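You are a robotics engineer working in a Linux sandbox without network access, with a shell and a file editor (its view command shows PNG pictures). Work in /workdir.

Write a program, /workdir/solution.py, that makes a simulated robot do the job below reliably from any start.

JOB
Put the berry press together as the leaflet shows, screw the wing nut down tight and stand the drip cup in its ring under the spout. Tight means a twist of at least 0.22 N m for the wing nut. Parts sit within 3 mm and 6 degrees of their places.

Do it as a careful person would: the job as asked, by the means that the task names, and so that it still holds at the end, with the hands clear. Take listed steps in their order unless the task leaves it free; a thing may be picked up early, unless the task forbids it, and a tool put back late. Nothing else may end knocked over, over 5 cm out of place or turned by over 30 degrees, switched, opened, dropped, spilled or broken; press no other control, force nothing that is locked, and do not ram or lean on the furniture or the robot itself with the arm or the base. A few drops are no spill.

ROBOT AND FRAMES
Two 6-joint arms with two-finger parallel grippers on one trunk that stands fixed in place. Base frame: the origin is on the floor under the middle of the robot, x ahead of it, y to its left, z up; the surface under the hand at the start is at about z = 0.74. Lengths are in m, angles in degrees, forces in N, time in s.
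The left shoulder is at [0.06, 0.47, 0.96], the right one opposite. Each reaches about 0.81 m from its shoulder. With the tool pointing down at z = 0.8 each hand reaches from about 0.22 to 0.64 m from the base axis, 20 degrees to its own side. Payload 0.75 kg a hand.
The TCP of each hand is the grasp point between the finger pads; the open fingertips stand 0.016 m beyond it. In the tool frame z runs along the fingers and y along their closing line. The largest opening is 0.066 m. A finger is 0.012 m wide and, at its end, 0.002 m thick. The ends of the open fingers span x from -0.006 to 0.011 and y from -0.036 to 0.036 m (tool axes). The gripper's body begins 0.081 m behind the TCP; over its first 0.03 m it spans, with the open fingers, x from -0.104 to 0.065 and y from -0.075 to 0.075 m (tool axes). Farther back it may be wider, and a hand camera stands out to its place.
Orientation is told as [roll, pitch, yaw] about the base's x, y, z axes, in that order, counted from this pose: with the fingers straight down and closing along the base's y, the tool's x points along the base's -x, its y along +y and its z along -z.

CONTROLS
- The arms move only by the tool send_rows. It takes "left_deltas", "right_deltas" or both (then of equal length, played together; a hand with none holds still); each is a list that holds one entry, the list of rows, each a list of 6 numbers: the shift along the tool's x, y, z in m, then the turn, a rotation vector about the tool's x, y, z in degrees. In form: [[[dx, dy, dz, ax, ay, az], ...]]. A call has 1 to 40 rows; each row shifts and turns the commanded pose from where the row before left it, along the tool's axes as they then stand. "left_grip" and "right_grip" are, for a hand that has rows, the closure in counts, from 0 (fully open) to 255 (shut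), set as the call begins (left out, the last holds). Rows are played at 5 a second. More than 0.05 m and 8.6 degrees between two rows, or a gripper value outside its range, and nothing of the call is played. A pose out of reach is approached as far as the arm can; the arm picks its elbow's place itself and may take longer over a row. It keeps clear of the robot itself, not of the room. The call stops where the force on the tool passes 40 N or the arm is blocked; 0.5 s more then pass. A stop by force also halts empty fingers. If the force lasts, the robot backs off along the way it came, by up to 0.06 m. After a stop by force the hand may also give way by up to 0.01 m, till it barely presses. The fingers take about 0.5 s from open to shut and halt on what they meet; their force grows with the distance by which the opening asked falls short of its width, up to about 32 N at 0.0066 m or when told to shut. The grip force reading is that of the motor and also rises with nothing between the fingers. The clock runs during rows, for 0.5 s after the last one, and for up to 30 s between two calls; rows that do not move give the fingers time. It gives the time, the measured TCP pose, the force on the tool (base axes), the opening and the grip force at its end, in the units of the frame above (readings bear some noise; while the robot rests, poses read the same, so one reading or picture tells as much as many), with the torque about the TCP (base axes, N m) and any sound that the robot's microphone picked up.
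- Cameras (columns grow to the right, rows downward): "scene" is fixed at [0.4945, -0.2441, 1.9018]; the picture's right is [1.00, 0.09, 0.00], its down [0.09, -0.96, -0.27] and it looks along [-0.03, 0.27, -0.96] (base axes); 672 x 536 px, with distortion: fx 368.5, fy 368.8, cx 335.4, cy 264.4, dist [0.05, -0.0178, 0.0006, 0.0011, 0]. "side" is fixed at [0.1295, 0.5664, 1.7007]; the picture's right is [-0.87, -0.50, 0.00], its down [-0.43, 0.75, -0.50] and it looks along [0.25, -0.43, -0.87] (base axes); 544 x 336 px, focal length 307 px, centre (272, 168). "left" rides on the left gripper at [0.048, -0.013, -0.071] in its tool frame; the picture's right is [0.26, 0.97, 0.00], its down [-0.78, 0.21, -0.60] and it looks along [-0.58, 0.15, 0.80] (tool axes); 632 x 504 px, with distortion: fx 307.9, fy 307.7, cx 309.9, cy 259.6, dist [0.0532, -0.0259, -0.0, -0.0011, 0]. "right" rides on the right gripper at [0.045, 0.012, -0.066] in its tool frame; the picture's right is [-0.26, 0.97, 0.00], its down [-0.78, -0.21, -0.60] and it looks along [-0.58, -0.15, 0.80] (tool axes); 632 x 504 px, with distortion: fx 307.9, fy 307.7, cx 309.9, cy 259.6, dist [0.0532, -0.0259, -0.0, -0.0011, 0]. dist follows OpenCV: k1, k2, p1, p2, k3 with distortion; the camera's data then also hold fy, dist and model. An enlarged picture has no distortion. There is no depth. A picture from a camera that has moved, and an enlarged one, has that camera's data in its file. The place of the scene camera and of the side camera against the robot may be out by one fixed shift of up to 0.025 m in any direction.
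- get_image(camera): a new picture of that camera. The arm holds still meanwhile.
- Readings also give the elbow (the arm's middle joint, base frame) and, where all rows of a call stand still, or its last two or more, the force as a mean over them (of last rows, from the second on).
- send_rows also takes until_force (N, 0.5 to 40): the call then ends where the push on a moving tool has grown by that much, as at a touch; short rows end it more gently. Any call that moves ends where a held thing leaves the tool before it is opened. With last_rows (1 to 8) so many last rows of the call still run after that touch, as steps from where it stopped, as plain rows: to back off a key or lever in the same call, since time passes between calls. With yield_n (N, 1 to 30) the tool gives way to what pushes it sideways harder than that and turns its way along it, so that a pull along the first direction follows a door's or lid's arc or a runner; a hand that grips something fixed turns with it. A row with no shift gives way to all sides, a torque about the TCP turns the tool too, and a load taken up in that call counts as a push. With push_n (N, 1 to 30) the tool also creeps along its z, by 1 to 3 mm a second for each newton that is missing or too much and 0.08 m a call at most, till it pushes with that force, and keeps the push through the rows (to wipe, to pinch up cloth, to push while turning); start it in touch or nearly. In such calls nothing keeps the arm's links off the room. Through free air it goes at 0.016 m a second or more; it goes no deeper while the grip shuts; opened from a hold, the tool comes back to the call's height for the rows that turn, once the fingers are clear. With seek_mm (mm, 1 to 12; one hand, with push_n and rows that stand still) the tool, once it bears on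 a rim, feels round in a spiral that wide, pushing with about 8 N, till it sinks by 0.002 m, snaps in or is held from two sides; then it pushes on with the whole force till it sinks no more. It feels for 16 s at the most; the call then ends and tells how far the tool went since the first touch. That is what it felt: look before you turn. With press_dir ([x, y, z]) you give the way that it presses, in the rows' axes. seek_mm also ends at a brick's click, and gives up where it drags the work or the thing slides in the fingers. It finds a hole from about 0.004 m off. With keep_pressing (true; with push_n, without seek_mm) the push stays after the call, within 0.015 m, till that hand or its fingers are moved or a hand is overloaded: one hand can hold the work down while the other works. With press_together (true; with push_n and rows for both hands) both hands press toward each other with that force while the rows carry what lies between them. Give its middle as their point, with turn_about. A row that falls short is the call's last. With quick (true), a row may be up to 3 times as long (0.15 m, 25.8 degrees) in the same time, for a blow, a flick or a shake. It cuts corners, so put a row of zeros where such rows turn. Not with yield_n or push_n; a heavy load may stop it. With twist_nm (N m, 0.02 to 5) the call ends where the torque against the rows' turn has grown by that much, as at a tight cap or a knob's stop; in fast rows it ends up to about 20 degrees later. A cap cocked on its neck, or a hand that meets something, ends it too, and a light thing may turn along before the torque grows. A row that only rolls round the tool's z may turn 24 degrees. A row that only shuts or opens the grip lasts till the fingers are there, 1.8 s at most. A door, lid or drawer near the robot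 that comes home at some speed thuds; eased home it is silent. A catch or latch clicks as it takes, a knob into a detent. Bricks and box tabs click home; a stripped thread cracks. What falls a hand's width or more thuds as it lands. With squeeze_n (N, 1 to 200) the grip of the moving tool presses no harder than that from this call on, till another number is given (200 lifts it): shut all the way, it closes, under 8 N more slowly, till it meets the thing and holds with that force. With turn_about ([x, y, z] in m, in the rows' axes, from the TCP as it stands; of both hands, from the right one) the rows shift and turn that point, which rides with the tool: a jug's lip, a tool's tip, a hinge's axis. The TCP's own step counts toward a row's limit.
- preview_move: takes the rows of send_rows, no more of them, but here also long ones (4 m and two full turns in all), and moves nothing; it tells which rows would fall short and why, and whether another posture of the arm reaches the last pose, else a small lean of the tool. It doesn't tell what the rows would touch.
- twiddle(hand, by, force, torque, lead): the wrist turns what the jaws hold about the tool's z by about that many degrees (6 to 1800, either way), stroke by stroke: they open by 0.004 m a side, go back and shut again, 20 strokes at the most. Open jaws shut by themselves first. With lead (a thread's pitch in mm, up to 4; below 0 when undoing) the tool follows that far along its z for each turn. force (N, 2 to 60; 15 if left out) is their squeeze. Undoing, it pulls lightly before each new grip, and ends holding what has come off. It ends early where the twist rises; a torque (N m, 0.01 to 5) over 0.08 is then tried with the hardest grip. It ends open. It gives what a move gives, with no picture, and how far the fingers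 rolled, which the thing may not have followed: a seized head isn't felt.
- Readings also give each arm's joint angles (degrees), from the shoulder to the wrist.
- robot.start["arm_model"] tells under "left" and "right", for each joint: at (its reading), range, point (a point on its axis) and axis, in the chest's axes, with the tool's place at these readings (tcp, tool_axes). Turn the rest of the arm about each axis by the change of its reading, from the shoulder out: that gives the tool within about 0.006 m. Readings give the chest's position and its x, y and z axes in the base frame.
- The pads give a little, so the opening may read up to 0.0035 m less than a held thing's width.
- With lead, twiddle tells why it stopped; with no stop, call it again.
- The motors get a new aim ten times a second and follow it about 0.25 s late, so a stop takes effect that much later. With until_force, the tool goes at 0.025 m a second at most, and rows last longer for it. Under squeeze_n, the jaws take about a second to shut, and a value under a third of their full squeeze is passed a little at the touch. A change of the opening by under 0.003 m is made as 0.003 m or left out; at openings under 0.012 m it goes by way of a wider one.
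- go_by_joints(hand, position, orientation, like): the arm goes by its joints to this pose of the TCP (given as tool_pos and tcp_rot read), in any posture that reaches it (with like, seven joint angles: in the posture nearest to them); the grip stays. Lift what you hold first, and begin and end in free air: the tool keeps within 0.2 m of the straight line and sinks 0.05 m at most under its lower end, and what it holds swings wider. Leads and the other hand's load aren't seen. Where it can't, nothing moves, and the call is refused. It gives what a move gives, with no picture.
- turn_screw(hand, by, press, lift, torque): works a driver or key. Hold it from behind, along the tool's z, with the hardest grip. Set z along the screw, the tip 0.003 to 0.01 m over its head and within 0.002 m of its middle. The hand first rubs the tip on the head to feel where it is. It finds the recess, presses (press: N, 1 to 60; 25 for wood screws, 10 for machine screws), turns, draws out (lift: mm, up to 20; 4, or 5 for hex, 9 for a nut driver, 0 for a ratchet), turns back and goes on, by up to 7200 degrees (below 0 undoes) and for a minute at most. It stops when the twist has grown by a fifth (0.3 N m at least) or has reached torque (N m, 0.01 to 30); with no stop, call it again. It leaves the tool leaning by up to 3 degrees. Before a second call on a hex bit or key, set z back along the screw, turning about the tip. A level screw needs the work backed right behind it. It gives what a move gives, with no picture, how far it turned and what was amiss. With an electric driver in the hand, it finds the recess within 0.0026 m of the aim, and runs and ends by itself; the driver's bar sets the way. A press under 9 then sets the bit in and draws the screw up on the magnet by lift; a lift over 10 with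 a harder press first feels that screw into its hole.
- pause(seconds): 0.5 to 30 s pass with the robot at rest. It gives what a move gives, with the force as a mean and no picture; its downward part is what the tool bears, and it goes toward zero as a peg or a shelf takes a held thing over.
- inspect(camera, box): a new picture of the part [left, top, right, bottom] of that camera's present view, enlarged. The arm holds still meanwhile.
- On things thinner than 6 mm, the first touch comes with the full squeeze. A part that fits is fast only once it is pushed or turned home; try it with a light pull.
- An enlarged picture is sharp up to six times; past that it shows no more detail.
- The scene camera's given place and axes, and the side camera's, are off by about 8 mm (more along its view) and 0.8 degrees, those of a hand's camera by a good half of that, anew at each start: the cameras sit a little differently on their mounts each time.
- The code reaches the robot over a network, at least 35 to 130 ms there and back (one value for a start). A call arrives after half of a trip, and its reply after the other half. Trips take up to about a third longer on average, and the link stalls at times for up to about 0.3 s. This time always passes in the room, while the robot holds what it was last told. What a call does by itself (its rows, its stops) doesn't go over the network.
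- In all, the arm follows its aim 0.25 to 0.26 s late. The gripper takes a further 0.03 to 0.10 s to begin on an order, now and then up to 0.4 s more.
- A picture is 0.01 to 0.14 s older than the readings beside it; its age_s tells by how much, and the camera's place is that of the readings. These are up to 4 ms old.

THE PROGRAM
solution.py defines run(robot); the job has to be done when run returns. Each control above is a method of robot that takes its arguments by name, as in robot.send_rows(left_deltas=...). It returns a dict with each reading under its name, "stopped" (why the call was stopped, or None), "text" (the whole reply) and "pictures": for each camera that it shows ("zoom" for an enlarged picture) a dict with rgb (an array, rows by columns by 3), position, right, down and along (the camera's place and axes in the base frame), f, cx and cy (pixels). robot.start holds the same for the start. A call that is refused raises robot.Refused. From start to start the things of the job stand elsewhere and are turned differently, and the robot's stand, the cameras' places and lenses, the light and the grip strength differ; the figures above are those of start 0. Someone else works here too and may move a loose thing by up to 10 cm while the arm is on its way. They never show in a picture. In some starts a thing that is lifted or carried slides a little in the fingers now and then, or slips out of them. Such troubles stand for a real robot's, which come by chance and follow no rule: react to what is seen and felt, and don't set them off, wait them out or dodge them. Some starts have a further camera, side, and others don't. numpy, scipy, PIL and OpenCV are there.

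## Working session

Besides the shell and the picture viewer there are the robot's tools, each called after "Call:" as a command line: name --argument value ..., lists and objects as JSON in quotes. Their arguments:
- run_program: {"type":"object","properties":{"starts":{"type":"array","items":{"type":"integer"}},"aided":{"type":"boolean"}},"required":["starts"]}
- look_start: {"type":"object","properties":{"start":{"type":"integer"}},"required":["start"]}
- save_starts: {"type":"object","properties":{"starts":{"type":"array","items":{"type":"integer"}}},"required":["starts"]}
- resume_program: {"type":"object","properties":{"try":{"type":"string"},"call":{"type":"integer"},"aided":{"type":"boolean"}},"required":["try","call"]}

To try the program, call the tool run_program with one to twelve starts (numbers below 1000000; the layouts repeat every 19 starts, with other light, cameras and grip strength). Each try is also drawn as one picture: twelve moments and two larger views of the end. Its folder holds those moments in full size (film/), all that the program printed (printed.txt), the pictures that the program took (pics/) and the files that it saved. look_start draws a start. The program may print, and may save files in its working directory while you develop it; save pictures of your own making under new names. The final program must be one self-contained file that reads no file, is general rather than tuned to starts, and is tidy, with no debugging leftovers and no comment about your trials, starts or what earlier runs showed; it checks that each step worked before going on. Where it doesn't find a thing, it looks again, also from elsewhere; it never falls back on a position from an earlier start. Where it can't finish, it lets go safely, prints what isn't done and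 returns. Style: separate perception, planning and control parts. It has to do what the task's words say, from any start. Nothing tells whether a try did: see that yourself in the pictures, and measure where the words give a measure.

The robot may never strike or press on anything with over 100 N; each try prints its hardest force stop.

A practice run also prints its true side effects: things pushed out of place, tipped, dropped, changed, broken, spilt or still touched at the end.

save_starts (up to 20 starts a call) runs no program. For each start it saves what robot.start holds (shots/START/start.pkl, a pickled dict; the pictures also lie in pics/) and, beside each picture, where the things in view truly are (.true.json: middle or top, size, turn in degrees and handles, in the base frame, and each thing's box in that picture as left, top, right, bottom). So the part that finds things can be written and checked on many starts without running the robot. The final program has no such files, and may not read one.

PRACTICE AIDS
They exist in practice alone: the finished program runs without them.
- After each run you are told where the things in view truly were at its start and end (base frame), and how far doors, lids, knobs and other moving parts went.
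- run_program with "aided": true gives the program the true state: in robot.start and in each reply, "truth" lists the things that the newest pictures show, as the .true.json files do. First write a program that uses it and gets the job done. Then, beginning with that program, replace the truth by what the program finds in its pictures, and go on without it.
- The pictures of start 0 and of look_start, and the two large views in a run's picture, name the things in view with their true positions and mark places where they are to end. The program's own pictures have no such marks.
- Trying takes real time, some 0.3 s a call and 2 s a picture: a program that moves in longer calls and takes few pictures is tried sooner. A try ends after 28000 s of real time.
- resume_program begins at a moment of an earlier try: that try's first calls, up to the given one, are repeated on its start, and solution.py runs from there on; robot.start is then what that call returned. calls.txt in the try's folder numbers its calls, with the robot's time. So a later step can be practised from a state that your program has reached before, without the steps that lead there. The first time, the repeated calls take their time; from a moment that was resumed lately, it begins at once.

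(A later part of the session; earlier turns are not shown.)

```bash
cd /workdir; cat src/42_planner.py
```

```text
# ======================================================================================
# Planning: grasps, reach and clearance
# ======================================================================================

TRUNK = Item(Shape({None: [box((-300, 175), (-620, 620), (500, 838))]}), np.eye(4))
APPROACH = 40 * MM
GAPS = np.array([11, 7.5, 4.5]) * MM
NEVER = np.inf
RELAY_COST = 1.5
HOOK_DEPTH = 5 * MM
HOISTED_Z = TABLE_Z + 0.35


def posture_cost(kin, tools):
    """How awkward it is for an arm to take these poses; NEVER where it cannot."""
    q = kin.solve(tools)
    fold, roll, pitch = (q[..., 2] - kin.bend) / DEG, np.abs(q[..., 3]) / DEG, q[..., 4] / DEG
    able = (kin.margin(q) > 3.5 * DEG) & (fold > 18) & (fold < 138) & (roll < 125) & (pitch > 14)
    cost = (np.maximum(50 - fold, 0) / 28) ** 2 + (np.maximum(35 - pitch, 0) / 25) ** 2 + 0.3 * (roll / 90) ** 2
    return np.where(able, cost, NEVER)


def backed(tool, distance):
    return shifted(tool, -distance * tool[:3, 2])


def clearance(points, radii, items, floor=TABLE_Z, enough=40 * MM):
    """The least gap between the balls and the items or the table, for each row of balls."""
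    gaps = np.minimum(points[..., 2] - radii - floor, enough)
    radii = np.broadcast_to(radii, gaps.shape)
    for item in items:
        near = np.linalg.norm(points - item.middle, axis=-1) < item.shape.radius + radii + enough
        if near.any():
            gaps[near] = np.minimum(gaps[near], item.distance(points[near]) - radii[near])
    return gaps.min(-1)


def hand_at(tools, opening):
    """The hand's balls at each of the poses."""
    middles, radii = hand_balls(round(min(opening, FULL_OPENING) / MM))
    return np.array([apply(T, middles) for T in tools]), radii


def arm_at(kin, tools, opening):
    """The balls of the hand and the forearm at each of the poses."""
    points, radii = hand_at(tools, opening)
    forearms = [np.linspace(*kin.chain(q)[1][2:4], 7)[1:-1] for q in kin.solve(np.array(tools))]
    return np.concatenate([points, forearms], axis=1), np.r_[radii, np.full(5, FOREARM_RADIUS)]


def crowding(kin, tools, opening, items):
    """Cost of the arm's nearness to things at the poses. It may come close to what is under the fingertips."""
    points, radii = arm_at(kin, tools, opening)
    points = np.array([points, points + 4.5 * MM * Z]).reshape(2, -1, 3)
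    touch, gap = clearance(points, np.tile(radii, len(tools)), items, enough=10 * MM)
    if touch < 0.4 * MM or gap < 1.2 * MM:
        return NEVER
    return (max(5 * MM - gap, 0) / (3 * MM)) ** 2 + (10 * MM - gap) / (16 * MM)


class Grasps:
    """Ways to hold a part: poses of the tool in the part's frame, widths and costs."""

    def __init__(self, rows):
        self.tools, self.widths, self.costs = map(np.array, zip(*rows))


@functools.lru_cache(maxsize=None)
def grasps_of(kind):
    """Each pinch of a kind of part, with the tool tilted about the line along which it closes."""
    rows, body = [], Item(kind.shape, np.eye(4))
    tilts = np.arange(-135, 136, 7.5) if kind is STAVE else np.arange(-60, 61, 5)
    for (point, closing, width, cost), tilt in itertools.product(kind.pinches, tilts * DEG):
        across = turn(Z * (closing or 0) * DEG) @ X
        ahead = turn(across * tilt) @ -Z
        R, pad = np.c_[np.cross(across, ahead), across, ahead], np.array(point) * MM
        pad[2] = max(pad[2], (1.6 + 7 * math.cos(tilt) + 5 * abs(math.sin(tilt))) * MM)
        if kind is STAVE and closing and abs(tilt) > 25 * DEG:
            pad[0] = -3 * MM * np.sign(ahead[0])
        tool = frame(pad - R @ PAD, R)
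        if clearance(*hand_at([tool], (width + 3) * MM), [body], -NEVER)[0] > 0:
            out_of_sight = apply(inverse(tool), body.middle)[0] < -40 * MM
            rows.append((tool, width * MM, cost + 1.5 * out_of_sight))
    return Grasps(rows)


@functools.lru_cache(maxsize=None)
def touches():
    """Poses of the tool in which the lowest corner of its shut fingertips, or of an open one, is at the origin."""
    rows = []
    for bearing, tilt, roll in itertools.product(range(0, 360, 12), range(22, 56, 4), range(0, 360, 30)):
        R = turn(Z * bearing * DEG) @ turn(Y * tilt * DEG) @ turn(Z * roll * DEG) @ TOOL_DOWN
        corner = FINGERTIP - np.sign(R[2].round(3)) * [4.8 * MM, 1.7 * MM, 0]
        rows += [(frame(-R @ (corner + side * FULL_OPENING / 2 * Y), R), abs(side) * FULL_OPENING, 0.0)
                 for side in (-1, 0, 1) if side * R[2, 1] < 0.01]
    return Grasps(rows)


class Hold:
    """One way for an arm to take a part at a site or leave it there, where the part has the given pose.

    A skewed tool is turned about the vertical, so that its closing fingers swivel the part.
    Checking adds the fingers' opening, the direction in which the hand has room, and the steps of a lift or drag.
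    """

    def __init__(self, hand, site, pose, grasp, width, skew):
        self.hand, self.site, self.pose, self.grasp, self.width, self.skew = hand, site, pose, grasp, width, skew
        self.opening, self.room, self.lift, self.cost = None, None, None, NEVER

    def tool(self, pose):
        return turned_about(pose @ self.grasp, apply(pose @ self.grasp, PAD), Z * self.skew)


class Holds:
    """All holds that are within reach at some sites, each of which offers some poses of the part.

    Reach, also along the displacements in way, is reckoned at once. check(hold) adds the cost of crowding on demand.
    """

    def __init__(self, kinematics, grasps, sites, poses, way, check, skews=(0.0,)):
        self.grasps, self.sites, self.poses = grasps, sites, np.concatenate(poses)
        self.check, self.checked = check, {}
        up = np.einsum("kj,gji->kgi", self.poses[:, 2, :3], grasps.tools[:, :3, :3])
        heights = self.poses[:, 2] @ grasps.tools[:, :, 3].T - TABLE_Z
        k, g = np.nonzero((up[..., 2] < -math.cos(73 * DEG)) & ((up @ BULGES.T).min(-1) + heights > 17 * MM))
        leaning = (np.arccos(np.minimum(-up[k, g, 2], 1)) / (50 * DEG)) ** 2 * np.where(up[k, g, 0] < 0, 1.2, 0.7)
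        columns = []
        for hand, skew in itertools.product(kinematics, skews):
            tools = self.poses[k] @ grasps.tools[g]
            pads = tools[:, :3] @ np.r_[PAD, 1]
            tools[:, :3, :3] = turn(Z * skew) @ tools[:, :3, :3]
            tools[:, :3, 3] = pads - tools[:, :3, :3] @ PAD
            costs = np.zeros(len(k))
            for step in (np.eye(4), *way):
                able = costs < NEVER
                costs[able] = np.maximum(costs[able], posture_cost(kinematics[hand], step @ tools[able]))
            costs += leaning + grasps.costs[g] / 2 + abs(skew) / (25 * DEG)
            columns.append(np.c_[costs, k, 2 * g + HANDS.index(hand), np.full(len(k), skew)][costs < NEVER])
        self.cost, pose, grip, self.skew = np.concatenate(columns).T.copy()
        self.pose, self.grip = pose.astype(int), grip.astype(int)
        self.site = np.repeat(np.arange(len(sites)), [len(offer) for offer in poses])[self.pose]

    def confirm(self, n):
        """An entry as a hold, with its full cost."""
        if n not in self.checked:
            g, hand = divmod(self.grip[n], 2)
            hold = Hold(HANDS[hand], self.sites[self.site[n]], self.poses[self.pose[n]], self.grasps.tools[g],
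                        self.grasps.widths[g], self.skew[n])
            self.cost[n] += self.check(hold)
            hold.cost, self.checked[n] = self.cost[n], hold
        return self.checked[n]

    def prefer(self, tool):
        """Makes the holds dearer the more their tool is turned from the given pose, if there is one."""
        if tool is not None:
            turned = self.poses[self.pose, :3, :3] @ self.grasps.tools[self.grip // 2, :3, :3]
            self.cost += 0.5 * np.minimum(np.linalg.norm(turned - tool[:3, :3], axis=(1, 2)), 1)

    def as_takes(self):
        return self, self.site, self.grip

    def as_puts(self):
        return self, self.grip, self.site


def cheapest_chain(layers, bound=NEVER):
    """A cheap chain of one hold from each layer, with its cost, or None if there is none below the bound.

    A layer has holds, and for each the numbers that link it to the layers before and after.
    """
    if not all(len(holds.cost) for holds, _, _ in layers):
        return None, NEVER
    nodes, best = 1 + max(links.max() for _, *both in layers for links in both), (None, NEVER)
    for tries in itertools.count():
        totals, onward = [], np.zeros(nodes)
        for holds, before, after in reversed(layers):
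            totals.insert(0, holds.cost + onward[after])
            onward = np.full(nodes, NEVER)
            np.minimum.at(onward, before, totals[0])
        if onward.min() >= min(bound, best[1] - 0.2 - 0.01 * tries):
            return best
        node, entries = onward.argmin(), []
        for (holds, before, after), total in zip(layers, totals):
            entries.append((holds, np.where(before == node, total, NEVER).argmin()))
            node = after[entries[-1][1]]
        if all(holds.confirm(n).cost < NEVER for holds, n in entries[:1] + entries[:0:-1]):
            chain = [holds.confirm(n) for holds, n in entries]
            if sum(hold.cost for hold in chain) < min(bound, best[1]):
                best = chain, sum(hold.cost for hold in chain)


class Planner:
    """Plans chains of holds: take, put on a free spot, take again, and so on, and put in place."""

    def __init__(self, world, kinematics):
        self.world, self.kinematics = world, kinematics

    def stretched(self):
        """A planner that goes closer to the joints' limits."""
        return Planner(self.world, {hand: kin.with_limits(-1.6 * DEG, 1.6 * DEG) for hand, kin in self.kinematics.items()})

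    def obstacles(self, without=()):
        return self.world.items(without) + [TRUNK]

    def find_room(self, hold, tool, items, gaps):
        """Chooses how far the fingers open and which way the hand comes and goes; returns the cost."""
        kin, back, best = self.kinematics[hold.hand], -tool[:3, 2], NEVER
        directions = [(0, back)] + [(0.3, unit(back + Z)), (0.5, Z)] * bool(back[2] < 0.95)
        for k, gap in enumerate(gaps + 14 * MM * abs(math.sin(hold.skew))):
            opening = min(hold.width + 2 * gap, FULL_OPENING)
            there = crowding(kin, [tool], opening, items) if 0.35 * k < best else NEVER
            for extra, direction in directions:
                tools = [shifted(tool, APPROACH * share * direction) for share in (0, 0.3, 0.65, 1.2)]
                postures = posture_cost(kin, np.array(tools))
                extra += 0.35 * k + postures.max() - min(postures.min(), 100)
                if extra + there < best:
                    cost = extra + max(there, crowding(kin, tools[1:], opening, items))
                    if cost < best:
                        best, hold.opening, hold.room = cost, opening, direction
        return best

    def find_lift(self, hold, tool, pose, items):
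        """Chooses the steps by which the part is lifted clear; returns the cost."""
        kin, points = self.kinematics[hold.hand], apply(pose, hold.site.kind.points)
        touching = min(clearance(points, 0.0, items), 1 * MM) - 1 * MM
        outward = unit((points.mean(0) - self.world.press[:3, 3]) * [1, 1, 0])
        inward = unit((kin.shoulder - points.mean(0)) * [1, 1, 0])
        firsts = (12 * MM * Z, -25 * MM * tool[:3, 2], 30 * MM * outward + 6 * MM * Z, 20 * MM * inward + 8 * MM * Z)
        for k, first in enumerate(firsts):
            hold.lift = [first, first + 25 * MM * Z, first + 55 * MM * Z]
            tools = [shifted(tool, step) for step in hold.lift]
            if (posture_cost(kin, np.array(tools)).max() < NEVER
                    and clearance(points + np.array([first / 2] + hold.lift)[:, None], 0.0, items).min() > touching
                    and crowding(kin, tools, hold.width, items) < NEVER):
                return 0.4 * k
        return NEVER

    def takes(self, parts, hands=HANDS):
        """The holds that pick up one of the parts where it is."""
        kind, levels = parts[0].kind, {part: self.world.misfit(part.kind, part.T) * Z for part in parts}

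        def check(hold):
            pose, others = shifted(hold.pose, -levels[hold.site]), self.obstacles([hold.site])
            tool = hold.tool(pose)
            swivelled = tool @ inverse(hold.grasp)
            if hold.skew and (kind is STAVE and pose[2, 2] > 0.5 and hold.width > 20 * MM
                              or clearance(apply(swivelled, kind.points) + 3 * MM * Z, 0.0, others) < 1 * MM):
                return NEVER
            cost = self.find_room(hold, tool, others + [Item(kind.shape, pose)], GAPS)
            return cost + self.find_lift(hold, tool, swivelled, others) if cost < NEVER else NEVER

        skews = np.array([0, 13, -13, 26, -26, 39, -39] if kind in (STAVE, HOOP) else [0]) * DEG
        return Holds({hand: self.kinematics[hand] for hand in hands}, grasps_of(kind), parts,
                     [part.T @ kind.turns for part in parts], [], check, skews)

    def take_cost(self, part):
        return cheapest_chain([self.takes([part]).as_takes()])[1]

    def puts(self, goals, items, hands=HANDS, grasps=None):
        """The holds that set a part down at one of the goals, which differ only in their seats."""
        kind, way = goals[0].kind, goals[0].way()

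        def check(hold):
            kin, tool = self.kinematics[hold.hand], hold.tool(hold.pose)
            if np.abs(np.diff(kin.solve(np.array(way) @ tool), axis=0)).max() > 60 * DEG:
                return NEVER
            cost = self.find_room(hold, tool, items + [Item(kind.shape, hold.pose)], GAPS[1:])
            return max(cost, crowding(kin, np.array(way) @ tool, hold.width, items)) if cost < NEVER else NEVER

        return Holds({hand: self.kinematics[hand] for hand in hands}, grasps or grasps_of(kind), goals,
                     [goal.seat @ goal.turns for goal in goals], way, check)

    def hardest_first(self, goals):
        """Sorts the goals of one step so that those come first which their neighbours would hinder most."""
        def hardship(goal):
            neighbours = [Item(other.kind.shape, other.seat) for other in goals if other is not goal]
            alone, among = (cheapest_chain([self.puts([goal], self.obstacles() + extra).as_puts()])[1]
                            for extra in ([], neighbours))
            return min(among, 6) + min(alone, 9)

        if len(goals) > 1:
            goals = sorted(goals, key=hardship, reverse=True)
            del goals[0].approach[0]
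        return goals

    def plan(self, goal, parts, hands=HANDS, near=None, away=()):
        """The cheapest chain of holds that brings one of the parts to the goal, or None.

        First holds that are turned like the tool's pose near are preferred. If points are given
        in away, the part first goes to a free spot far from them.
        """
        items = self.obstacles(parts if len(parts) == 1 else ())
< truncated lines 293-296 >
...])[0]):
            return best
        spots = self.free_spots(goal.kind, items, any(part.T[2, 2] < 0.9 for part in parts), away)
        spots = self.puts(spots, items) if spots else None
        for relays in (1, 2) if spots else ():
            layers = [takes.as_takes()] + [spots.as_puts(), spots.as_takes()] * relays + [puts.as_puts()]
            chain, total = cheapest_chain(layers, cost - relays * (RELAY_COST + 0.5))
            if chain:
                best, cost = chain, total + relays * RELAY_COST
        return best

    def plan_held(self, arm, goal, direct):
        """The hold with which an arm can leave the part as it has it, at the goal or else on a free spot; or None."""
        items, grasp = self.obstacles([arm.held]), Grasps([(arm.grasp, arm.take.width, 0)])
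        chain = cheapest_chain([self.puts([goal], items, [arm.name], grasp).as_puts()])[0] if direct else None
        spots = [] if chain else self.free_spots(goal.kind, items, True)
        if spots:
            down = self.puts(spots, items, [arm.name], grasp).as_puts()
            onward = [self.puts(spots, items).as_takes(), self.puts([goal], items).as_puts()]
            chain = cheapest_chain([down] + onward)[0] or cheapest_chain([down])[0]
        return chain[0] if chain else None

    def raised(self, arm, T):
        """The pose over a given one from which even a hanging hoop clears the press, or the highest in reach."""
        tools = np.array([shifted(T, rise * Z) for rise in np.linspace(0, max(HOISTED_Z - T[2, 3], 0), 12)])
        return tools[np.cumprod(posture_cost(arm.kin, tools[1:]) < NEVER).sum()]

    def way_back(self, arm):
        """Poses of the tool that lay the held part down where it was, and the level direction away from its far end.

        As the part may hang down, they lead from above onto an arc round that end.
        """
        tool, middle = arm.take.tool(arm.held.T), apply(arm.held_pose, arm.held.shape.middle)
        span = 2.1 * (arm.held.middle - apply(tool, PAD)) * [1, 1, 0]
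        steepest = np.clip(110 * DEG - angle_between(middle - apply(arm.pose, PAD), -Z), 0, 90 * DEG)
        arc = [shifted(tool, (1 - math.cos(angle)) * span + (0.9 * np.linalg.norm(span) * math.sin(angle) + 3 * MM) * Z)
               for angle in np.linspace(steepest, 0, 14)]
        arc = [T for T in arc[:-1] if arm.kin.margin(arm.kin.solve(shifted(T, 50 * MM * Z))) > 0] + arc[-1:]
        return [shifted(arc[0], 50 * MM * Z)] + arc, -unit(span)

    def drag_ends(self, part):
        """Shifts along which a part can slide to where it is easier to take, with their costs, cheapest first."""
        start, others, ends = part.T, self.obstacles([part]), []
        points = apply(start, part.kind.points)
        points[:, 2] = np.maximum(points[:, 2], points[:, 2].min() + 4.5 * MM)
        least = min(clearance(points, 0.0, others), 4 * MM) - 1 * MM
        for direction in circle(1, 0, 16):
            for length in np.arange(20, 141, 20) * MM:
                passed = points + direction * (length - np.array([[[0]], [[10 * MM]]]))
                if clearance(passed, 0.0, others).min() < least or not self.world.on_table(
                        (part.middle + direction * (length + 20 * MM))[None])[0]:
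                    break
                if round(length / MM) in (40, 80, 120):
                    part.T = shifted(start, direction * length)
                    ends.append((self.take_cost(part) + length / (80 * MM), direction * length))
                    part.T = start
        return sorted((end for end in ends if end[0] < NEVER), key=lambda end: end[0])

    def drag(self, parts, hands=HANDS, near=None):
        """A chain of one hold with which a fingertip hooks one of the parts and drags it into reach, or None."""
        reacher = self.stretched()
        for part in parts:
            others, hooks = self.obstacles([part]), apply(part.T, part.kind.hooks)
            ends = self.drag_ends(part) if len(hooks) and self.take_cost(part) > 3 else []

            def check(hold):
                kin, tool = reacher.kinematics[hold.hand], hold.tool(hold.pose)
                cost = reacher.find_room(hold, shifted(tool, 3 * MM * Z), others + [part], np.zeros(1))
                for end_cost, shift in ends if cost < NEVER else ():
                    hold.lift, tools = [shift], [shifted(tool, shift * share) for share in (0, 0.25, 0.5, 0.75, 1)]
                    if (angle_between(shift, (hold.pose[:3, 3] - part.middle) * [1, 1, 0]) < 75 * DEG
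                            and posture_cost(kin, frame(-HOOK_DEPTH * Z) @ np.array(tools)).max() < NEVER):
                        extra = crowding(kin, tools + [shifted(tools[-1], APPROACH * Z)], hold.width, others)
                        if extra < NEVER:
                            return max(cost, extra) + end_cost - ends[0][0]
                return NEVER

            if ends:
                holds = Holds({hand: reacher.kinematics[hand] for hand in hands}, touches(), [part],
                              [np.array([frame(point) for point in hooks])], [frame(-HOOK_DEPTH * Z)], check)
                holds.prefer(near)
                chain = cheapest_chain([holds.as_takes()])[0]
                if chain:
                    return chain
        return None

    def shadowed(self, goals):
        """The loose parts that no hand could take once the goals for the kinds before theirs are met."""
        world, found = copy.copy(self.world), []
        world.parts = [part for part in self.world.parts if part.placed]
        for kind, group in itertools.groupby(goals, lambda goal: goal.kind):
            found += [part for part in self.world.loose(kind)
                      if kind is not STAVE and Planner(world, self.kinematics).take_cost(part) > 6]
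            world.parts += [Item(kind.shape, goal.seat, kind) for goal in group]
        return found

    def in_the_way(self, parts, goal):
        """Loose parts near the given ones or their goal, nearest first."""
        points = np.array([part.middle for part in parts] + [goal.seat[:3, 3]])
        gaps = {other: other.distance(points).min() for other in self.world.parts if not other.placed and other not in parts}
        return sorted((other for other in gaps if gaps[other] < 0.14), key=gaps.get), points

    def free_spots(self, kind, items, lying, away=()):
        """Goals for setting a part down for a while: upright, and for a stave also lying if asked."""
        postures = [upright((0, 0, 0), yaw * DEG) for yaw in (np.arange(0, 180, 22.5) if kind.fold else [0])]
        spots = [shifted(T, place) for place in self.free_places(kind.radius, items, away) for T in postures]
        if lying and kind is STAVE:
            on_face = frame((-kind.height / 2, 0, 7 * MM), turn(Y * 90 * DEG))
            on_edge = frame((0, kind.height / 2, 16 * MM), turn(X * 90 * DEG))
            spots += [upright(place, yaw * DEG) @ T for place in self.free_places(42 * MM, items, away)
                      for yaw in range(0, 360, 30) for T in (on_face, on_edge)]
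        return [free_spot(kind, seat) for seat in spots]

    def free_places(self, radius, items, away):
        """Level places with room round them, well spread over the known part of the table."""
        grid = self.world.level_places(radius + 6 * MM)
        reaches = np.array([np.linalg.norm((grid - kin.shoulder)[:, :2], axis=1) for kin in self.kinematics.values()])
        grid = grid[(reaches.min(0) > 0.22) & (reaches.min(0) < 0.64)]
        for point in away:
            grid = grid[np.linalg.norm(grid[:, :2] - point[:2], axis=1) > 0.16]
        column = np.vstack([circle(radius, z) for z in np.arange(30, 110, 19) * MM] + [30 * MM * Z])
        loose = [item for item in items if item.kind]
        room = np.minimum(clearance(grid[:, None] + column, 0.0, items, 0, 28 * MM),
                          clearance(grid[:, None] + 5 * MM * Z, radius, loose, -NEVER, 28 * MM))
        far = np.max([np.linalg.norm(grid - kin.shoulder, axis=1) for kin in self.kinematics.values()], axis=0)
        places = []
        for k in np.argsort(0.1 * far - room):
            if room[k] > 14 * MM and all(np.linalg.norm(grid[k] - other) > 0.035 + 0.2 * max(far[k] - 0.72, 0)
                                         for other in places):
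                places.append(grid[k])
        return places

    def crank(self, foot):
        """The most upright way for a hand to crank the nut."""
        choices = []
        for (hand, kin), tilt, azimuth, roll in itertools.product(self.kinematics.items(), range(0, 55, 5), (-15, 0, 15),
                                                                  (0, 180)):
            facing = math.atan2(*(foot - kin.shoulder)[1::-1]) + azimuth * DEG
            crank = Crank(hand, turn(Z * facing) @ turn(-Y * tilt * DEG) @ turn(Z * roll * DEG) @ TOOL_DOWN)
            tools = np.array([crank.tool(foot + Z * up * MM, angle * DEG) for up in (-14, 40) for angle in range(0, 360, 30)])
            cost = posture_cost(kin, tools).max() + ((tilt + 9 * (roll > 0)) / 40) ** 2 + abs(azimuth) / 100
            choices.append((cost, crank))
        cost, crank = min(choices, key=lambda pair: pair[0])
        if cost == NEVER:
            raise Trouble("no hand can reach round the wing nut")
        return crank

    def stand_off(self, arm, take):
        """Joint angles for a pose well back from a take, with the part in view and a clear way to it."""
        tool, items, choices = take.tool(take.pose), self.obstacles(), []
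        near, righting = shifted(tool, APPROACH * take.room), turn_vector(turn_between(tool[:3, 2], -Z))
        for share, back, up in itertools.product((0, 0.3, 0.55), (100, 75, 130, 50), (10, 40, 70)):
            T = shifted(backed(turned_about(tool, apply(tool, PAD), share * righting), back * MM), up * MM * Z)
            way, sight = between(near, T, 20 * MM), apply(inverse(T @ arm.camera), take.site.middle)
            if (posture_cost(self.kinematics[arm.name], np.array(way)).max() < NEVER and arm.straight([near] + way)
                    and angle_between(sight, Z) < 31 * DEG):
                gaps = clearance(*hand_at(way, take.opening), items, enough=25 * MM)
                cost = share + abs(back + up - 115) / 100 + (25 - gaps[-1] / MM) / 10 + max(5 - gaps.min() / MM, 0) / 2
                choices.append((cost, T))
        return arm.kin.solve(min(choices, key=lambda pair: pair[0], default=(0, near))[1])

    def line_gap(self, arm, T, opening):
        """The least gap that a hand keeps on the straight way to a pose, past its first millimetres."""
        way = between(arm.aimed_pose, T, 10 * MM)
        if not arm.straight([arm.aimed_pose] + way):
            return -NEVER
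        return clearance(*hand_at(way, opening), self.obstacles([arm.held]), enough=20 * MM).min()

    def way_out(self, arm):
        """A pose a little way off, to which a hand can withdraw from among things; None if there is no need or way."""
        T = arm.aimed_pose
        if self.line_gap(arm, T, arm.opening) >= 20 * MM:
            return None
        ends = [shifted(T, 45 * MM * unit(Z * up - T[:3, 2] * (1 - up))) for up in (0, 0.5, 1)]
        gaps = [self.line_gap(arm, end, arm.opening) for end in ends]
        return ends[np.argmax(gaps)] if max(gaps) > -NEVER else None

    def route(self, arm, target):
        """Joint vectors that take an arm to the target's, high over the table and clear of everything.

        A held part is given room to swivel in the fingers.
        """
        start, items = arm.aimed_q, self.obstacles([arm.held])
        middles, radii = hand_balls(round(arm.opening / MM))
        if arm.held is not None:
            carried = apply(inverse(arm.grasp), arm.held.kind.points[::2])
            droop = 2 * MM + 0.25 * np.linalg.norm(carried - PAD, axis=1)
            middles, radii = np.vstack([middles, carried]), np.r_[radii, droop]
        radii = np.r_[radii, np.full(3, 45 * MM)]

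        def slack(path):
            count = np.ceil(np.abs(np.diff(path, axis=0)).max(1) / (3 * DEG)).astype(int) + 1
            chains = [arm.kin.chain(q) for a, b, n in zip(path, path[1:], count) for q in np.linspace(a, b, n)]
            points = np.array([np.vstack([apply(T, middles), np.linspace(joints[2], joints[3], 4)[1:]])
                               for T, joints, _ in chains])
            gaps = clearance(points, radii, items, TABLE_Z + 75 * MM, 30 * MM)
            way = np.r_[0, np.cumsum(np.linalg.norm(np.diff(points[:, 0], axis=0), axis=1))]
            needed = np.minimum(gaps[0] + 0.2 * way, gaps[-1] + 0.2 * (way[-1] - way)) - 2 * MM
            return (gaps - np.minimum(needed, 25 * MM)).min()

        lifts = np.array([(0, up, fold, 0, 0, 0) for up, fold in ((0, 0), (-9, 0), (-20, 10), (-22, 0), (-42, 22))]) * DEG
        paths = [np.array([start, start + a, target + b, target]) for a in lifts for b in lifts]
        paths = sorted((path for path in paths if arm.kin.margin(path[1:3]).min() > 0 and path[1:3, 2].max() < 152 * DEG
                        and arm.kin.outreach(path[1:3]).min() > 0.09),
                       key=lambda path: np.abs(np.diff(path[:, :3], axis=0)).max(1).sum())
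        rated = []
        for path in paths:
            rated.append((slack(path), path))
            if rated[-1][0] >= 0:
                break
        worst, path = max(rated, key=lambda pair: pair[0], default=(-NEVER, None))
        if worst < -12 * MM:
            raise Trouble(f"there is no clear way for the {arm.name} arm")
        return path[1:]

    def vantages(self, arm, point, distance, margin):
        """Poses of the tool, with their costs, from which its camera looks at a point."""
        cameras = []
        for slope, azimuth, roll in itertools.product((12, 28, 44), range(0, 360, 30), range(0, 360, 30)):
            R = turn(Z * azimuth * DEG) @ turn(Y * slope * DEG) @ turn(Z * roll * DEG) @ TOOL_DOWN
            cameras.append(frame(point - distance * R[:, 2], R @ turn(-X * 14 * DEG)))
        tools = np.array(cameras) @ inverse(arm.camera)
        costs = posture_cost(arm.kin, tools)
        for k in np.flatnonzero(costs < NEVER):
            if clearance(*hand_at(tools[k:k + 1], arm.opening), self.obstacles(), TABLE_Z + 50 * MM, margin)[0] < margin:
                costs[k] = NEVER
        return tools[costs < NEVER], costs[costs < NEVER]

    def new_vantage(self, arm, point, distance, visited):
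        """Joint angles for a look at a point, as unlike the visited ones as can be."""
        tools, costs = self.vantages(arm, point, distance, 50 * MM)
        if not len(tools):
            raise Trouble(f"the {arm.name} hand cannot get a view")
        joints = arm.kin.solve(tools)
        novelty = [np.linalg.norm(np.minimum(np.abs(joints - q), 60 * DEG), axis=1) for q in visited]
        return joints[np.argmin(costs - (1.5 * np.min(novelty, axis=0) if visited else -np.abs(joints[:, 5])))]
```

```bash
cd /workdir; cat src/38_eyes.py src/36_world.py; cat dev/dbg.py dev/e_full.py dev/e_droop.py
```

```text
class Eyes:
    """Takes pictures and keeps the world up to date."""

    def __init__(self, robot):
        self.robot, self.world = robot, None
        self.tints = {hand: white_point(robot.start["pictures"][hand]["rgb"]) for hand in HANDS}
        self.scene_used, self.blind = None, {}

    def overhead(self):
        """A sharp view of the whole table, joined from enlarged pictures of the scene camera."""
        wide = self.robot.get_image(camera="scene")["pictures"]["scene"]
        whole = View(wide, 1)
        pixels = whole.project(np.array(list(itertools.product((0.18, 0.84), (-0.8, 0.8), (TABLE_Z, TABLE_Z + 0.08)))))
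        full = np.array([whole.width, whole.height])
        size = full // 3.5
        low, high = np.clip(pixels.min(0), 0, full - size), np.clip(pixels.max(0), size, full)
        counts = np.ceil((high - low - 8) / (size - 8)).astype(int)
        corners = itertools.product(*(np.linspace(low[k], high[k] - size[k], counts[k]) for k in range(2)))
        tiles = [self.robot.inspect(camera="scene", box=[int(value) for value in (*corner, *(corner + size))])
                 ["pictures"]["zoom"] for corner in np.floor(list(corners))]
        picture = overhead_picture(wide, tiles)
        return View(picture, white_point(picture["rgb"][250:750, 400:1700]))

    def survey(self, wanted=None):
        """Finds the press and the fixtures at first, and every time the parts that are not yet in place.

        If no part of a wanted kind is plain to see, one of an odd colour or a doubtful one will do.
        """
        view = self.overhead()
        if self.world is None:
            pictures = [picture for name, picture in self.robot.start["pictures"].items() if name != "scene"]
            calibration = find_press(view, [View(picture, white_point(picture["rgb"])) for picture in pictures])
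            if calibration is None:
                raise Trouble("the press is not to be seen")
            self.world = World(calibration)
        if not self.world.fixtures:
            find_fixtures(view, self.world)
        view.T = self.world.calibration.scene
        self.world.parts = [part for part in self.world.parts if part.placed]
        if self.scene_used is not None:
            self.follow_press(view)
        detect_all(view, self.world)
        for look, least in ((view, 0.5), (view.lenient(), 0.58), (view, 0.42)):
            if wanted is not None and not self.world.loose(wanted):
                detect(look, self.world, wanted, lying=True, least=least)
        if self.scene_used is None:
            self.world.note_extent()
            self.world.note_extent(bare_table(view, self.world))
        self.scene_used = view.T
        log("survey", [(part.kind.name[:6], round(float(part.merit), 2)) for part in self.world.parts if not part.placed and part.merit < 0.7], len(self.world.parts))  #D
        snap("survey", view, [(item.shape, item.T) for item in self.world.fixtures + self.world.parts])  #D

    def search(self, arm, kind):
        """Looks for a kind of part with a hand's camera."""
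        view = self.hand_view(arm)
        view.usable = ~self.blind[arm.name]
        for look in (view, view.lenient()):
            if not self.world.loose(kind):
                detect(look, self.world, kind, lying=True, least=0.6)
        snap("search", view, [(item.shape, item.T) for item in self.world.loose(kind)])  #D

    def follow_press(self, view):
        """Finds the press again in an overhead view, as it may have been pushed."""
        T, others = self.world.press, self.world.sights([self.world.press_item])
        poses = [T @ upright((0, 0, 0), yaw * DEG) for yaw in range(-15, 16, 3)]
        cov = spread((10 * MM, 10 * MM, 0.1 * MM), (0.02 * DEG, 0.02 * DEG, 5 * DEG))
        for _, start in slide_search(view, PRESS, poses, 45 * MM, resolution=400)[:1]:
            fit = refine(view, PRESS, T, cov, others, start, reach=10)
            step = step_between(T, fit.T)
            log("follow", round(fit.quality, 2), rs(step))  #D
            if fit.quality > 0.55 and (np.linalg.norm(step[:3]) > 2 * MM or abs(step[5]) > 1 * DEG):
                self.world.move_press(fit.T)

    def settle_survey(self):
        """Moves what the survey found by what has since been learnt of the scene camera's place."""
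        change = self.world.calibration.scene @ inverse(self.scene_used)
        for item in self.world.fixtures + self.world.parts:
            shift = apply(change, item.T[:3, 3]) - item.T[:3, 3]
            item.T = moved(item.T, np.r_[shift[:2], 0, 0, 0, heading(change)])
        self.world.extent = apply(change, np.insert(self.world.extent, 2, TABLE_Z, axis=1))[:, :2]

    def hand_view(self, arm):
        picture = self.robot.get_image(camera=arm.name)["pictures"][arm.name]
        DBG["pic"] = picture  #D
        return View(picture, exposed_white(picture["rgb"], self.tints[arm.name]), arm.pose @ arm.camera)

    def hiding(self, arm, without=()):
        """What may hide something from a hand's camera."""
        own = [(fingers(round(arm.opening / MM)), arm.pose)]
        if arm.held is not None and arm.held not in without:
            own.append((arm.held.shape, arm.held_pose))
        return own + self.world.sights([*without, arm.held])

    def learn_mount(self, arm, views):
        """Corrects the place of a hand's camera by the outline of the open fingers, which are dark in all views."""
        level = np.clip(np.max([view.rgb.mean(2) for view in views], axis=0), 0.33, 0.75) - 0.25
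        self.blind[arm.name] = cv2.dilate(np.uint8(level < 0.2), np.ones((9, 9))) > 0
        view = copy.copy(views[0])
        view.rgb, view.T = np.dstack([level] * 3), arm.camera
        cov = spread_about(np.eye(4), view.eye, spread((5 * MM, 5 * MM, 8 * MM), 0.5 * DEG, view.T[:3, :3]))
        shape, fit = fingers(round(arm.opening / MM)), Fit(np.eye(4), cov)
        for reach in (30, 30, 12):
            fit = refine(view, shape, np.eye(4), cov, start=fit.T, reach=reach)
        log("mount", arm.name, round(fit.quality, 2), rs(step_between(np.eye(4), fit.T)))  #D
        if fit.quality > 0.6:
            arm.camera = inverse(fit.T) @ arm.camera

    def see_press(self, arm, view, radius=0.0):
        """The press as it appears to this arm now."""
        T, others = self.world.press, self.hiding(arm, [self.world.press_item])
        cov, start = self.world.calibration.doubt(arm, T), T
        if radius:
            for _, start in slide_search(view, PRESS, [T], radius, others, resolution=400):
                start = refine(view, PRESS, T, cov, others, start, reach=25).T
        fit = refine(view, PRESS, T, cov, others, start)
        log("press", round(fit.quality, 2), round(fit.seen, 2), rs(step_between(T, fit.T)), r1(fit.sigma()[:3], d=2))  #D
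        return fit

    def calibrate(self, arm, view):
        """Learns the arm's errors from a look at the press."""
        view.T = arm.pose @ arm.camera
        fit = self.see_press(arm, view, 45 * MM)
        snap("calibrate", view, [(PRESS, fit.T)], self.hiding(arm, [self.world.press_item]))  #D
        if fit.quality > 0.5:
            self.world.calibration.learn(arm, fit, self.world.press)
        return fit.quality > 0.5

    def see_item(self, arm, view, item, hops=9):
        """The best fit of a thing on the table near where it is thought to be."""
        others, fits = self.hiding(arm, [item]), []
        shift, lean, radius = (1.5 * MM, 2 * DEG, 6 * MM) if item.fresh else (4 * MM, 6 * DEG, 26 * MM)
        for guess in [self.world.levelled(item.kind, item.T)] + ([] if item.fresh else self.other_leans(item)):
            slope = 0.4 * DEG + min(lean, 0.5 * angle_between(guess[:3, 2], Z))
            own = spread_about(guess, apply(guess, item.shape.middle), spread(shift, (slope, slope, 4 * DEG)))
            cov = self.world.calibration.doubt(arm, guess, own)
            for _, start in slide_search(view, item.shape, [guess], radius, others, resolution=600):
                fits.append(thorough_fit(view, item.shape, guess, cov, others, start, 6 * MM * view.scale(item.middle), hops))
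        return best_of(fits, Fit(item.T, None))

    def other_leans(self, item):
        """Poses that the scene camera can hardly tell from the one it gave."""
        up, eye = item.T[:3, 2], self.world.calibration.scene[:3, 3]
        lean = angle_between(up, Z)
        if item.kind is None or lean < 8 * DEG:
            return []
        leans = np.array([45, 60, 75, 90]) * DEG if lean > 30 * DEG else [0.0]
        return [self.world.rest(item.kind, turned_about(item.T, item.middle, unit(np.cross(Z, up)) * (other - lean)), eye)
                for other in leans]

    def see_part(self, arm, part, neighbours=False):
        """Measures a loose part from close by, and if asked the things round it."""
        view = self.hand_view(arm)
        keep("part", raw=view.raw, pic={k:x for k,x in DBG['pic'].items() if k!='rgb'}, VT=view.T, tint=self.tints[arm.name], opening=arm.opening, pose=arm.pose, T=part.T, kind=part.kind.name, truth=DBG["truth"]) if DBG.get("keep") else 0  #D
        fit = self.see_item(arm, view, part)
        log("see", part.kind.name, round(fit.quality, 2), round(fit.seen, 2), rs(step_between(part.T, fit.T)))  #D
        snap(f"see {fit.quality:.2f}", view, [(part.shape, fit.T)], self.hiding(arm, [part]))  #D
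        if fit.merit < 0.42:
            self.world.letdowns.append(part)
            raise Trouble(f"the {part.kind.name} is not where it was")
        part.T, part.fresh = fit.T, True
        for item in self.world.fixtures + self.world.parts if neighbours else ():
            if item is not part and not item.placed and item.distance(part.middle[None])[0] < 90 * MM:
                fit = self.see_item(arm, view, item, hops=1)
                if fit.quality > 0.6 and fit.seen > (0.5 if item.kind else 0.2):
                    item.T = fit.T

    def see_held(self, arm, view):
        """Measures how the part sits in the fingers, where it may have swivelled; tells whether it can be made out."""
        part, T, pad = arm.held, arm.held_pose, apply(arm.pose, PAD)
        others = self.hiding(arm, [part])
        view = view.lenient() if part.kind is HOOP else view  # The hoop mirrors the colours round it.

        def fitted(guess, shift, swing, handicap, hops=12):
            own = spread((shift, 0.7 * MM, shift), (1.5 * DEG, swing, 1.5 * DEG), arm.pose[:3, :3])
            fit = thorough_fit(view, part.shape, guess, spread_about(guess, pad, own), others, hops=hops)
            fit.merit -= handicap
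            return fit

        fit = best_of([fitted(T, 1.5 * MM, 2 * DEG, 0.0), fitted(T, 5 * MM, 9 * DEG, 0.05)])
        if fit.quality < 0.5:
            guesses = [turned_about(T, pad, arm.pose[:3, 1] * angle * DEG) for angle in range(-96, 97, 8)]
            far = best_of([fitted(guess, 4 * MM, 4 * DEG, 0.0, 1) for guess in guesses])
            fit = best_of([fit, fitted(far.T, 3 * MM, 3 * DEG, 0.12)])
        log("held", round(fit.quality, 2), round(fit.support, 2), rs(step_between(inverse(arm.grasp), inverse(arm.pose) @ fit.T)), r1(fit.sigma()[:3], d=2))  #D
        if fit.quality > 0.45:
            arm.grasp = inverse(fit.T) @ arm.pose
        return fit.quality > 0.45

    def see_nut(self, arm, nut, press_fits):
        """The wing nut on the spindle as it appears to this arm. It may have turned and sunk.

        Little of the press shows from so near, so its fits are gathered and the best of them counts.
        """
        view = self.hand_view(arm)
        press_fits.append(self.see_press(arm, view))
        press, others = best_of(press_fits).T, self.hiding(arm, [nut])
        height = (inverse(self.world.press) @ nut.T)[2, 3]
        poses = [press @ upright((0, 0, height), yaw * DEG) for yaw in range(0, 180, 5)]
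        cov, fits = spread((1.2 * MM, 1.2 * MM, 4 * MM), (1 * DEG, 1 * DEG, 5 * DEG)), []
        for _, start in slide_search(view, nut.shape, poses, 4 * MM, others, resolution=900)[:3]:
            fits.append(thorough_fit(view, nut.shape, frame(poses[0][:3, 3], start[:3, :3]), cov, others, start, hops=6))
        fit = best_of(fits, Fit(nut.T, cov))
        log("nut", round(fit.quality, 2), round(fit.seen, 2), rs(step_between(np.eye(4), inverse(press) @ fit.T)), round(heading(fit.T) / DEG, 1), r1(fit.sigma()[:3], d=2), true_of(NUT, nut.middle))  #D
        snap(f"nut {fit.quality:.2f}", view, [(PRESS, press), (nut.shape, fit.T)], self.hiding(arm, [nut, self.world.press_item]))  #D
        keep("nut", raw=view.raw, pic={k:x for k,x in DBG['pic'].items() if k!='rgb'}, VT=view.T, tint=self.tints[arm.name], opening=arm.opening, pose=arm.pose, T=nut.T, press=press, truth=DBG["truth"]) if DBG.get("keep") else 0  #D
        if fit.merit < 0.4:
            raise Trouble("the wing nut is not to be seen on the spindle")
        nut.T = self.world.press @ inverse(press) @ fit.T
        return fit.T

    def sits(self, arm, part):
        """Whether a part that has been built in is seen in its place."""
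        view = self.hand_view(arm)
        press = self.see_press(arm, view)
        seat = press.T @ inverse(self.world.press) @ part.T
        cov = spread(2 * MM, 4 * DEG) if part.kind is CUP else spread(0.8 * MM, 1 * DEG)
        fit = thorough_fit(view, part.shape, seat, cov, self.hiding(arm, [part]), hops=3)
        step = step_between(seat, fit.T)
        log("seated", round(fit.quality, 2), round(fit.support, 2), round(fit.seen, 2), rs(step))  #D
        check_truth(None, part, "seated")  #D
        snap(f"seated {fit.quality:.2f}", view, [(PRESS, press.T), (part.shape, fit.T)], self.hiding(arm, [part, self.world.press_item]))  #D
        return (fit.quality > 0.45 and np.linalg.norm(step[:2]) < 3.5 * MM and abs(step[2]) < 4 * MM
                and np.linalg.norm(step[3:]) < 4 * DEG)
class Item:
    """A thing on the table: a fixture, or a part if it has a kind.

    A placed part is built in. A fresh one has been measured from close by.
    """

    def __init__(self, shape, T, kind=None):
        self.shape, self.T, self.kind = shape, T, kind
        self.placed = False
        self.fresh = False

    @property
    def middle(self):
        return apply(self.T, self.shape.middle)

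    def distance(self, points):
        return self.shape.distance(apply(inverse(self.T), points))


class World:
    """What is known of the things on the table. letdowns holds the parts that were not where they seemed to be."""

    def __init__(self, calibration):
        self.calibration = calibration
        self.fixtures, self.parts, self.extent = [], [], np.zeros((0, 2))
        self.press_item = Item(PRESS_BULK, calibration.press)
        self.letdowns = []

    @property
    def press(self):
        return self.calibration.press

    def move_press(self, T):
        for part in self.parts:
            if part.placed:
                part.T = T @ inverse(self.press) @ part.T
        self.calibration.press = T

    def loose(self, kind):
        return [part for part in self.parts if part.kind is kind and not part.placed]

    def items(self, without=()):
        self.press_item.T = self.press
        return [item for item in [self.press_item] + self.fixtures + self.parts if item not in without]

    def sights(self, without=()):
        """Shapes and poses of what may hide something."""
        return [(item.shape, item.T) for item in self.items(without)]

    def note_extent(self, points=np.zeros((0, 2))):
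        """Whatever lies between things that stand on the table, or between points of it, is table too."""
        feet = [apply(item.T, item.shape.solids[0].corners) for item in self.items() if not item.placed]
        points = np.vstack([self.extent, points] + [foot[foot[:, 2] < TABLE_Z + 12 * MM, :2] for foot in feet])
        self.extent = points[ConvexHull(points).vertices]

    def on_table(self, points, margin=10 * MM):
        sides = ConvexHull(self.extent).equations
        return (points[:, :2] @ sides[:, :2].T + sides[:, 2]).max(1) < -margin

    def ground(self, points, slabs_only=False):
        """Height of the table, or of a low fixture on it, under each point."""
        levels = TABLE_Z + np.arange(0.5, 22) * MM
        probes = np.repeat(np.array(points, float)[..., None, :], len(levels), axis=-2)
        probes[..., 2] = levels
        inside = np.any([solid.distance(apply(inverse(item.T), probes)) < 0 for item in self.items(self.parts)
                         for solid in item.shape.solids[:1 if slabs_only else None]], axis=0)
        return TABLE_Z + (inside * np.arange(1, len(levels) + 1)).max(-1) * MM

    def level_places(self, radius, cell=2 * MM):
        """Points, a centimetre apart, round which the table or a slab on it is level within a radius."""
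        corner, heights = np.array([0.1, -0.62]), np.zeros((350, 620), np.uint8)
        solids = [apply(item.T, solid.corners) for item in self.items(self.parts) for solid in item.shape.solids]
        for corners in sorted(solids, key=lambda corners: corners[:, 2].max()):
            if corners[:, 2].min() < TABLE_Z + 25 * MM:
                outline = cv2.convexHull(np.int32((corners[:, 1::-1] - corner[::-1]) / cell))
                cv2.fillConvexPoly(heights, outline, round((corners[:, 2].max() - TABLE_Z) / MM) + 10)
        disc = cv2.getStructuringElement(cv2.MORPH_ELLIPSE, (2 * round(radius / cell) + 1,) * 2)
        level = (cv2.erode(heights, disc) == cv2.dilate(heights, disc)) & (heights < 35)
        points = np.c_[corner + 5 * cell * np.argwhere(level[::5, ::5]), np.zeros(level[::5, ::5].sum())]
        points = points[self.on_table(points, radius)]
        points[:, 2] = self.ground(points)
        return points[points[:, 2] < self.ground(points, slabs_only=True) + MM]

    def rest(self, kind, T, eye):
        """The pose moved along the line of sight onto the ground, and tipped as the ground demands."""
        for _ in range(2):
            points, middle = apply(T, kind.points), apply(T, kind.shape.middle)
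            if kind is STAVE or kind is WASHER:
                lowest = points[points[:, 2] < points[:, 2].min() + 3 * MM]
                gaps = lowest[:, 2] - np.percentile(self.ground(lowest, kind is STAVE), 65 if kind is STAVE else 95)
            else:
                gaps, arms = points[:, 2] - self.ground(points), np.c_[np.ones(len(points)), (points - middle)[:, :2]]
                plane = linprog([1, 0, 0], -arms, gaps, bounds=[(None, None), (-0.4, 0.4), (-0.4, 0.4)]).x
                T, gaps = turned_about(T, middle, [plane[2], -plane[1], 0]), gaps + arms[:, 1:] @ plane[1:]
            T = shifted(T, (middle - eye) / (eye[2] - middle[2]) * gaps.min())
        return T

    def misfit(self, kind, T):
        """How far a part that rests on the table or a slab seems to float over it, by errors of measuring."""
        points = apply(T, kind.points)
        lowest = points[points[:, 2] < points[:, 2].min() + 3 * MM]
        gap = lowest[:, 2].min() - np.percentile(self.ground(lowest, slabs_only=True), 65)
        return gap if gap < 5 * MM else 0.0

    def levelled(self, kind, T):
        """The pose set upright, if it is nearly so and the ground bears the part all round; else the pose as it is."""
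        if kind is None or angle_between(T[:3, 2], Z) > (8 if kind is STAVE else 25) * DEG:
            return T
        middle = apply(T, kind.shape.middle)
        level = turned_about(T, middle, turn_vector(turn_between(T[:3, 2], Z)))
        feet = apply(level, kind.points[kind.points[:, 2] < 4 * MM])
        heights = self.ground(feet, slabs_only=kind is STAVE)
        bearings = np.sort(np.arctan2(*(feet - middle)[heights > heights.max() - MM].T[1::-1]))
        return level if np.diff(np.r_[bearings, bearings[0] + 2 * math.pi]).max() < 160 * DEG else T

    def props_up(self, kind, T):
        """Whether anything stands near enough to the raised part of a leaning body to bear it."""
        points = apply(T, kind.points)
        points = points[points[:, 2] > points[:, 2].min() + 7 * MM]
        return any(item.distance(points).min() < 6 * MM for item in self.items())
import pickle, time, os
DBG=dict(n=0,t0=time.time(),truth=None,live=os.path.basename(os.getcwd())!='workdir',calls=0)
def r1(v,k=1000,d=1): return np.round(np.asarray(v,float)*k,d).tolist()
def rs(s): return f'{r1(s[:3])}mm {r1(s[3:],1/DEG)}deg'
def log(*a): print(f"[{time.time()-DBG['t0']:.0f} c{DBG['calls']}]",*a,flush=True,file=open('log.txt','a') if DBG['live'] else None)
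def snap(tag,view,items,others=()):
    if not DBG['live']: return
    DBG['n']+=1; im=np.ascontiguousarray(view.raw[:,:,::-1])
    for shape,T in items:
        c=Contour(view,shape,T,others,700)
        for p,cr in zip(c.pixels,c.crease): cv2.circle(im,(int(p[0]*8),int(p[1]*8)),6,(255,255,0) if cr else (0,255,0),-1,cv2.LINE_AA,3)
    s=f"{DBG['n']} c{DBG['calls']} {tag}"; cv2.putText(im,s,(4,18),0,.6,(0,0,0),4); cv2.putText(im,s,(4,18),0,.6,(0,255,255),1)
    cv2.imwrite(f"s{DBG['n']:03d}.jpg",im,[1,85])
def keep(tag,**k):
    if DBG['live']: pickle.dump(k,open(f"k{DBG['calls']:04d}_{tag}.pkl",'wb'))
class Spy:
    def __init__(s,robot): s.r=robot; s.start=robot.start; s.Refused=robot.Refused
    def __getattr__(s,name):
        def f(**k):
            DBG['calls']+=1; r=getattr(s.r,name)(**k)
            if r.get('truth'): DBG['truth']=r['truth']
            if name=='send_rows': DBG['r']=r
            return r
        return f
NAME={k.name:k for k in KINDS}; NAME['basket stave']=STAVE; NAME['steel hoop']=HOOP
def describe(chain):
    f=lambda T:f"{math.copysign(angle_between(T[:3,2],-Z),T[2,0])/DEG:.0f}"
    def one(h):
        s=h.site; n=('at'+str(r1(s.middle[:2],100,0)).replace('.0','').replace(' ','') if isinstance(s,Item) else s.name.replace('stave ','S')[:5] if s.name else ('lie' if s.seat[2,2]<.5 else 'spot')+str(r1(s.seat[:2,3],100,0)).replace('.0','').replace(' ',''))
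        if h.lift is not None and len(h.lift)==1: return f"DRAG o{h.opening*1000:.0f} {n}:{h.hand[0]} {h.cost:.1f} r{np.linalg.norm((h.pose[:3,3]-s.middle)[:2])*1000:.0f} t{f(h.tool(h.pose))} by{r1(h.lift[0][:2],1000,0)}"
        return f"{n}:{h.hand[0]} {h.cost:.1f} w{h.width*1000:.0f}z{apply(h.grasp,PAD)[2]*1000:.0f} t{f(h.tool(h.pose))}"+(f" sk{h.skew/DEG:.0f}" if h.skew else '')+f" o{h.opening*1000:.0f}"+(' up' if h.room@h.tool(h.pose)[:3,2]>-.999 else '')
    return ' > '.join(one(h) for h in chain)
def true_of(kind,point):
    c=[t for t in DBG['truth'] or [] if NAME[t['name']] is kind]
    return min(c,key=lambda t:np.linalg.norm(point-t['centre'])) if c else None
def check_truth(job,part,tag,T=None):
    T=part.T if T is None else T; m=apply(T,part.shape.middle); t=true_of(part.kind,m)
    if t: log('  TRUE',tag,'est-true',r1(m-t['centre']),'tilt',round(angle_between(T[:3,2],Z)/DEG,1),t['tilt'],'dyaw',round(wrap(heading(T)/DEG-t['yaw'],180),1) if part.kind.fold else '')
class Pk(pickle.Pickler):
    def persistent_id(s,o):
        if isinstance(o,Spy): return 'robot'
        if isinstance(o,(type,Shape,Kind)):
            for k in KINDS:
                if o is k.shape: return 'shape:'+k.name
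            for n,v in globals().items():
                if v is o and getattr(o,'__module__',__name__)==__name__: return n
class Upk(pickle.Unpickler):
    def persistent_load(s,n): return s.robot if n=='robot' else NAME[n[6:]].shape if n.startswith('shape:') else globals()[n]
def checkpoint(job,tag='',**extra):
    if not DBG['live']: return
    with open(f"ck{DBG['calls']:04d}_{str(tag).replace(' ','_')}.pkl",'wb') as f: Pk(f).dump((job,extra,DBG['calls']))
def restore(path,robot):
    u=Upk(open(path,'rb')); u.robot=robot; job,extra,DBG['calls']=u.load(); return job,extra
def check_creep(arm,pic):
    d=step_between(arm.read_pose@arm.given_camera,camera_frame(pic))
    DBG['pic']=pic
    if np.linalg.norm(d[:3])>.35*MM: log('  creep',rs(d))
def off(arm,seat): return rs(step_between(np.eye(4),inverse(seat)@arm.pose@inverse(arm.grasp)))
def keep_look(job,arm,v,press):
    P=arm.pose@inverse(arm.grasp); T=job.world.press if press is None else press.T
    if DBG.get('keep'): keep('look',raw=v.raw,pic={k:x for k,x in DBG['pic'].items() if k!='rgb'},T=v.T,pose=arm.pose,P=P,press=T,kind=arm.held.kind.name,truth=DBG['truth'],opening=arm.opening,tint=job.eyes.tints[arm.name])
    snap('look',v,[(PRESS,T),(arm.held.shape,P)],job.eyes.hiding(arm,[job.world.press_item,arm.held]))
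import traceback
plain_run=run
def run(robot):
    DBG['keep']=True
    try: plain_run(Spy(robot))
    except Exception: log(traceback.format_exc()); print('EXC')
    import resource; log('cpu',time.process_time(),'MB',resource.getrusage(0).ru_maxrss/1024)
import traceback
def run(robot):
    DBG['keep']=True
    job=Job(Spy(robot)); check=Job.check_grasp
    try:
        job.prepare(); goal=job.next_goal(HOOP)
        for force,at in ((15,1),(17,3),(16,4),(12,3)):
            n=[0]
            def chk(self,arm,view):
                n[0]+=1
                if n[0]==at:
                    arm._send([],3,squeeze_n=force,**{arm.name+'_grip':255})
                    if at==1: return True
                    view=self.eyes.hand_view(arm)
                return check(self,arm,view)
            Job.check_grasp=chk; Job.feel_in=lambda *a:(_ for _ in ()).throw(Trouble('no droop'))
            try: job.advance(goal)
            except Trouble as t: log('TROUBLE',t); print(t)
            for _ in range(3):
                try: job.recover(False); break
                except Trouble as t: log('TROUBLE2',t); print('again:',t)
            log('recovered',[r1(p.middle) for p in job.world.loose(HOOP)])
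    except Exception: log(traceback.format_exc()); print('EXC')
```

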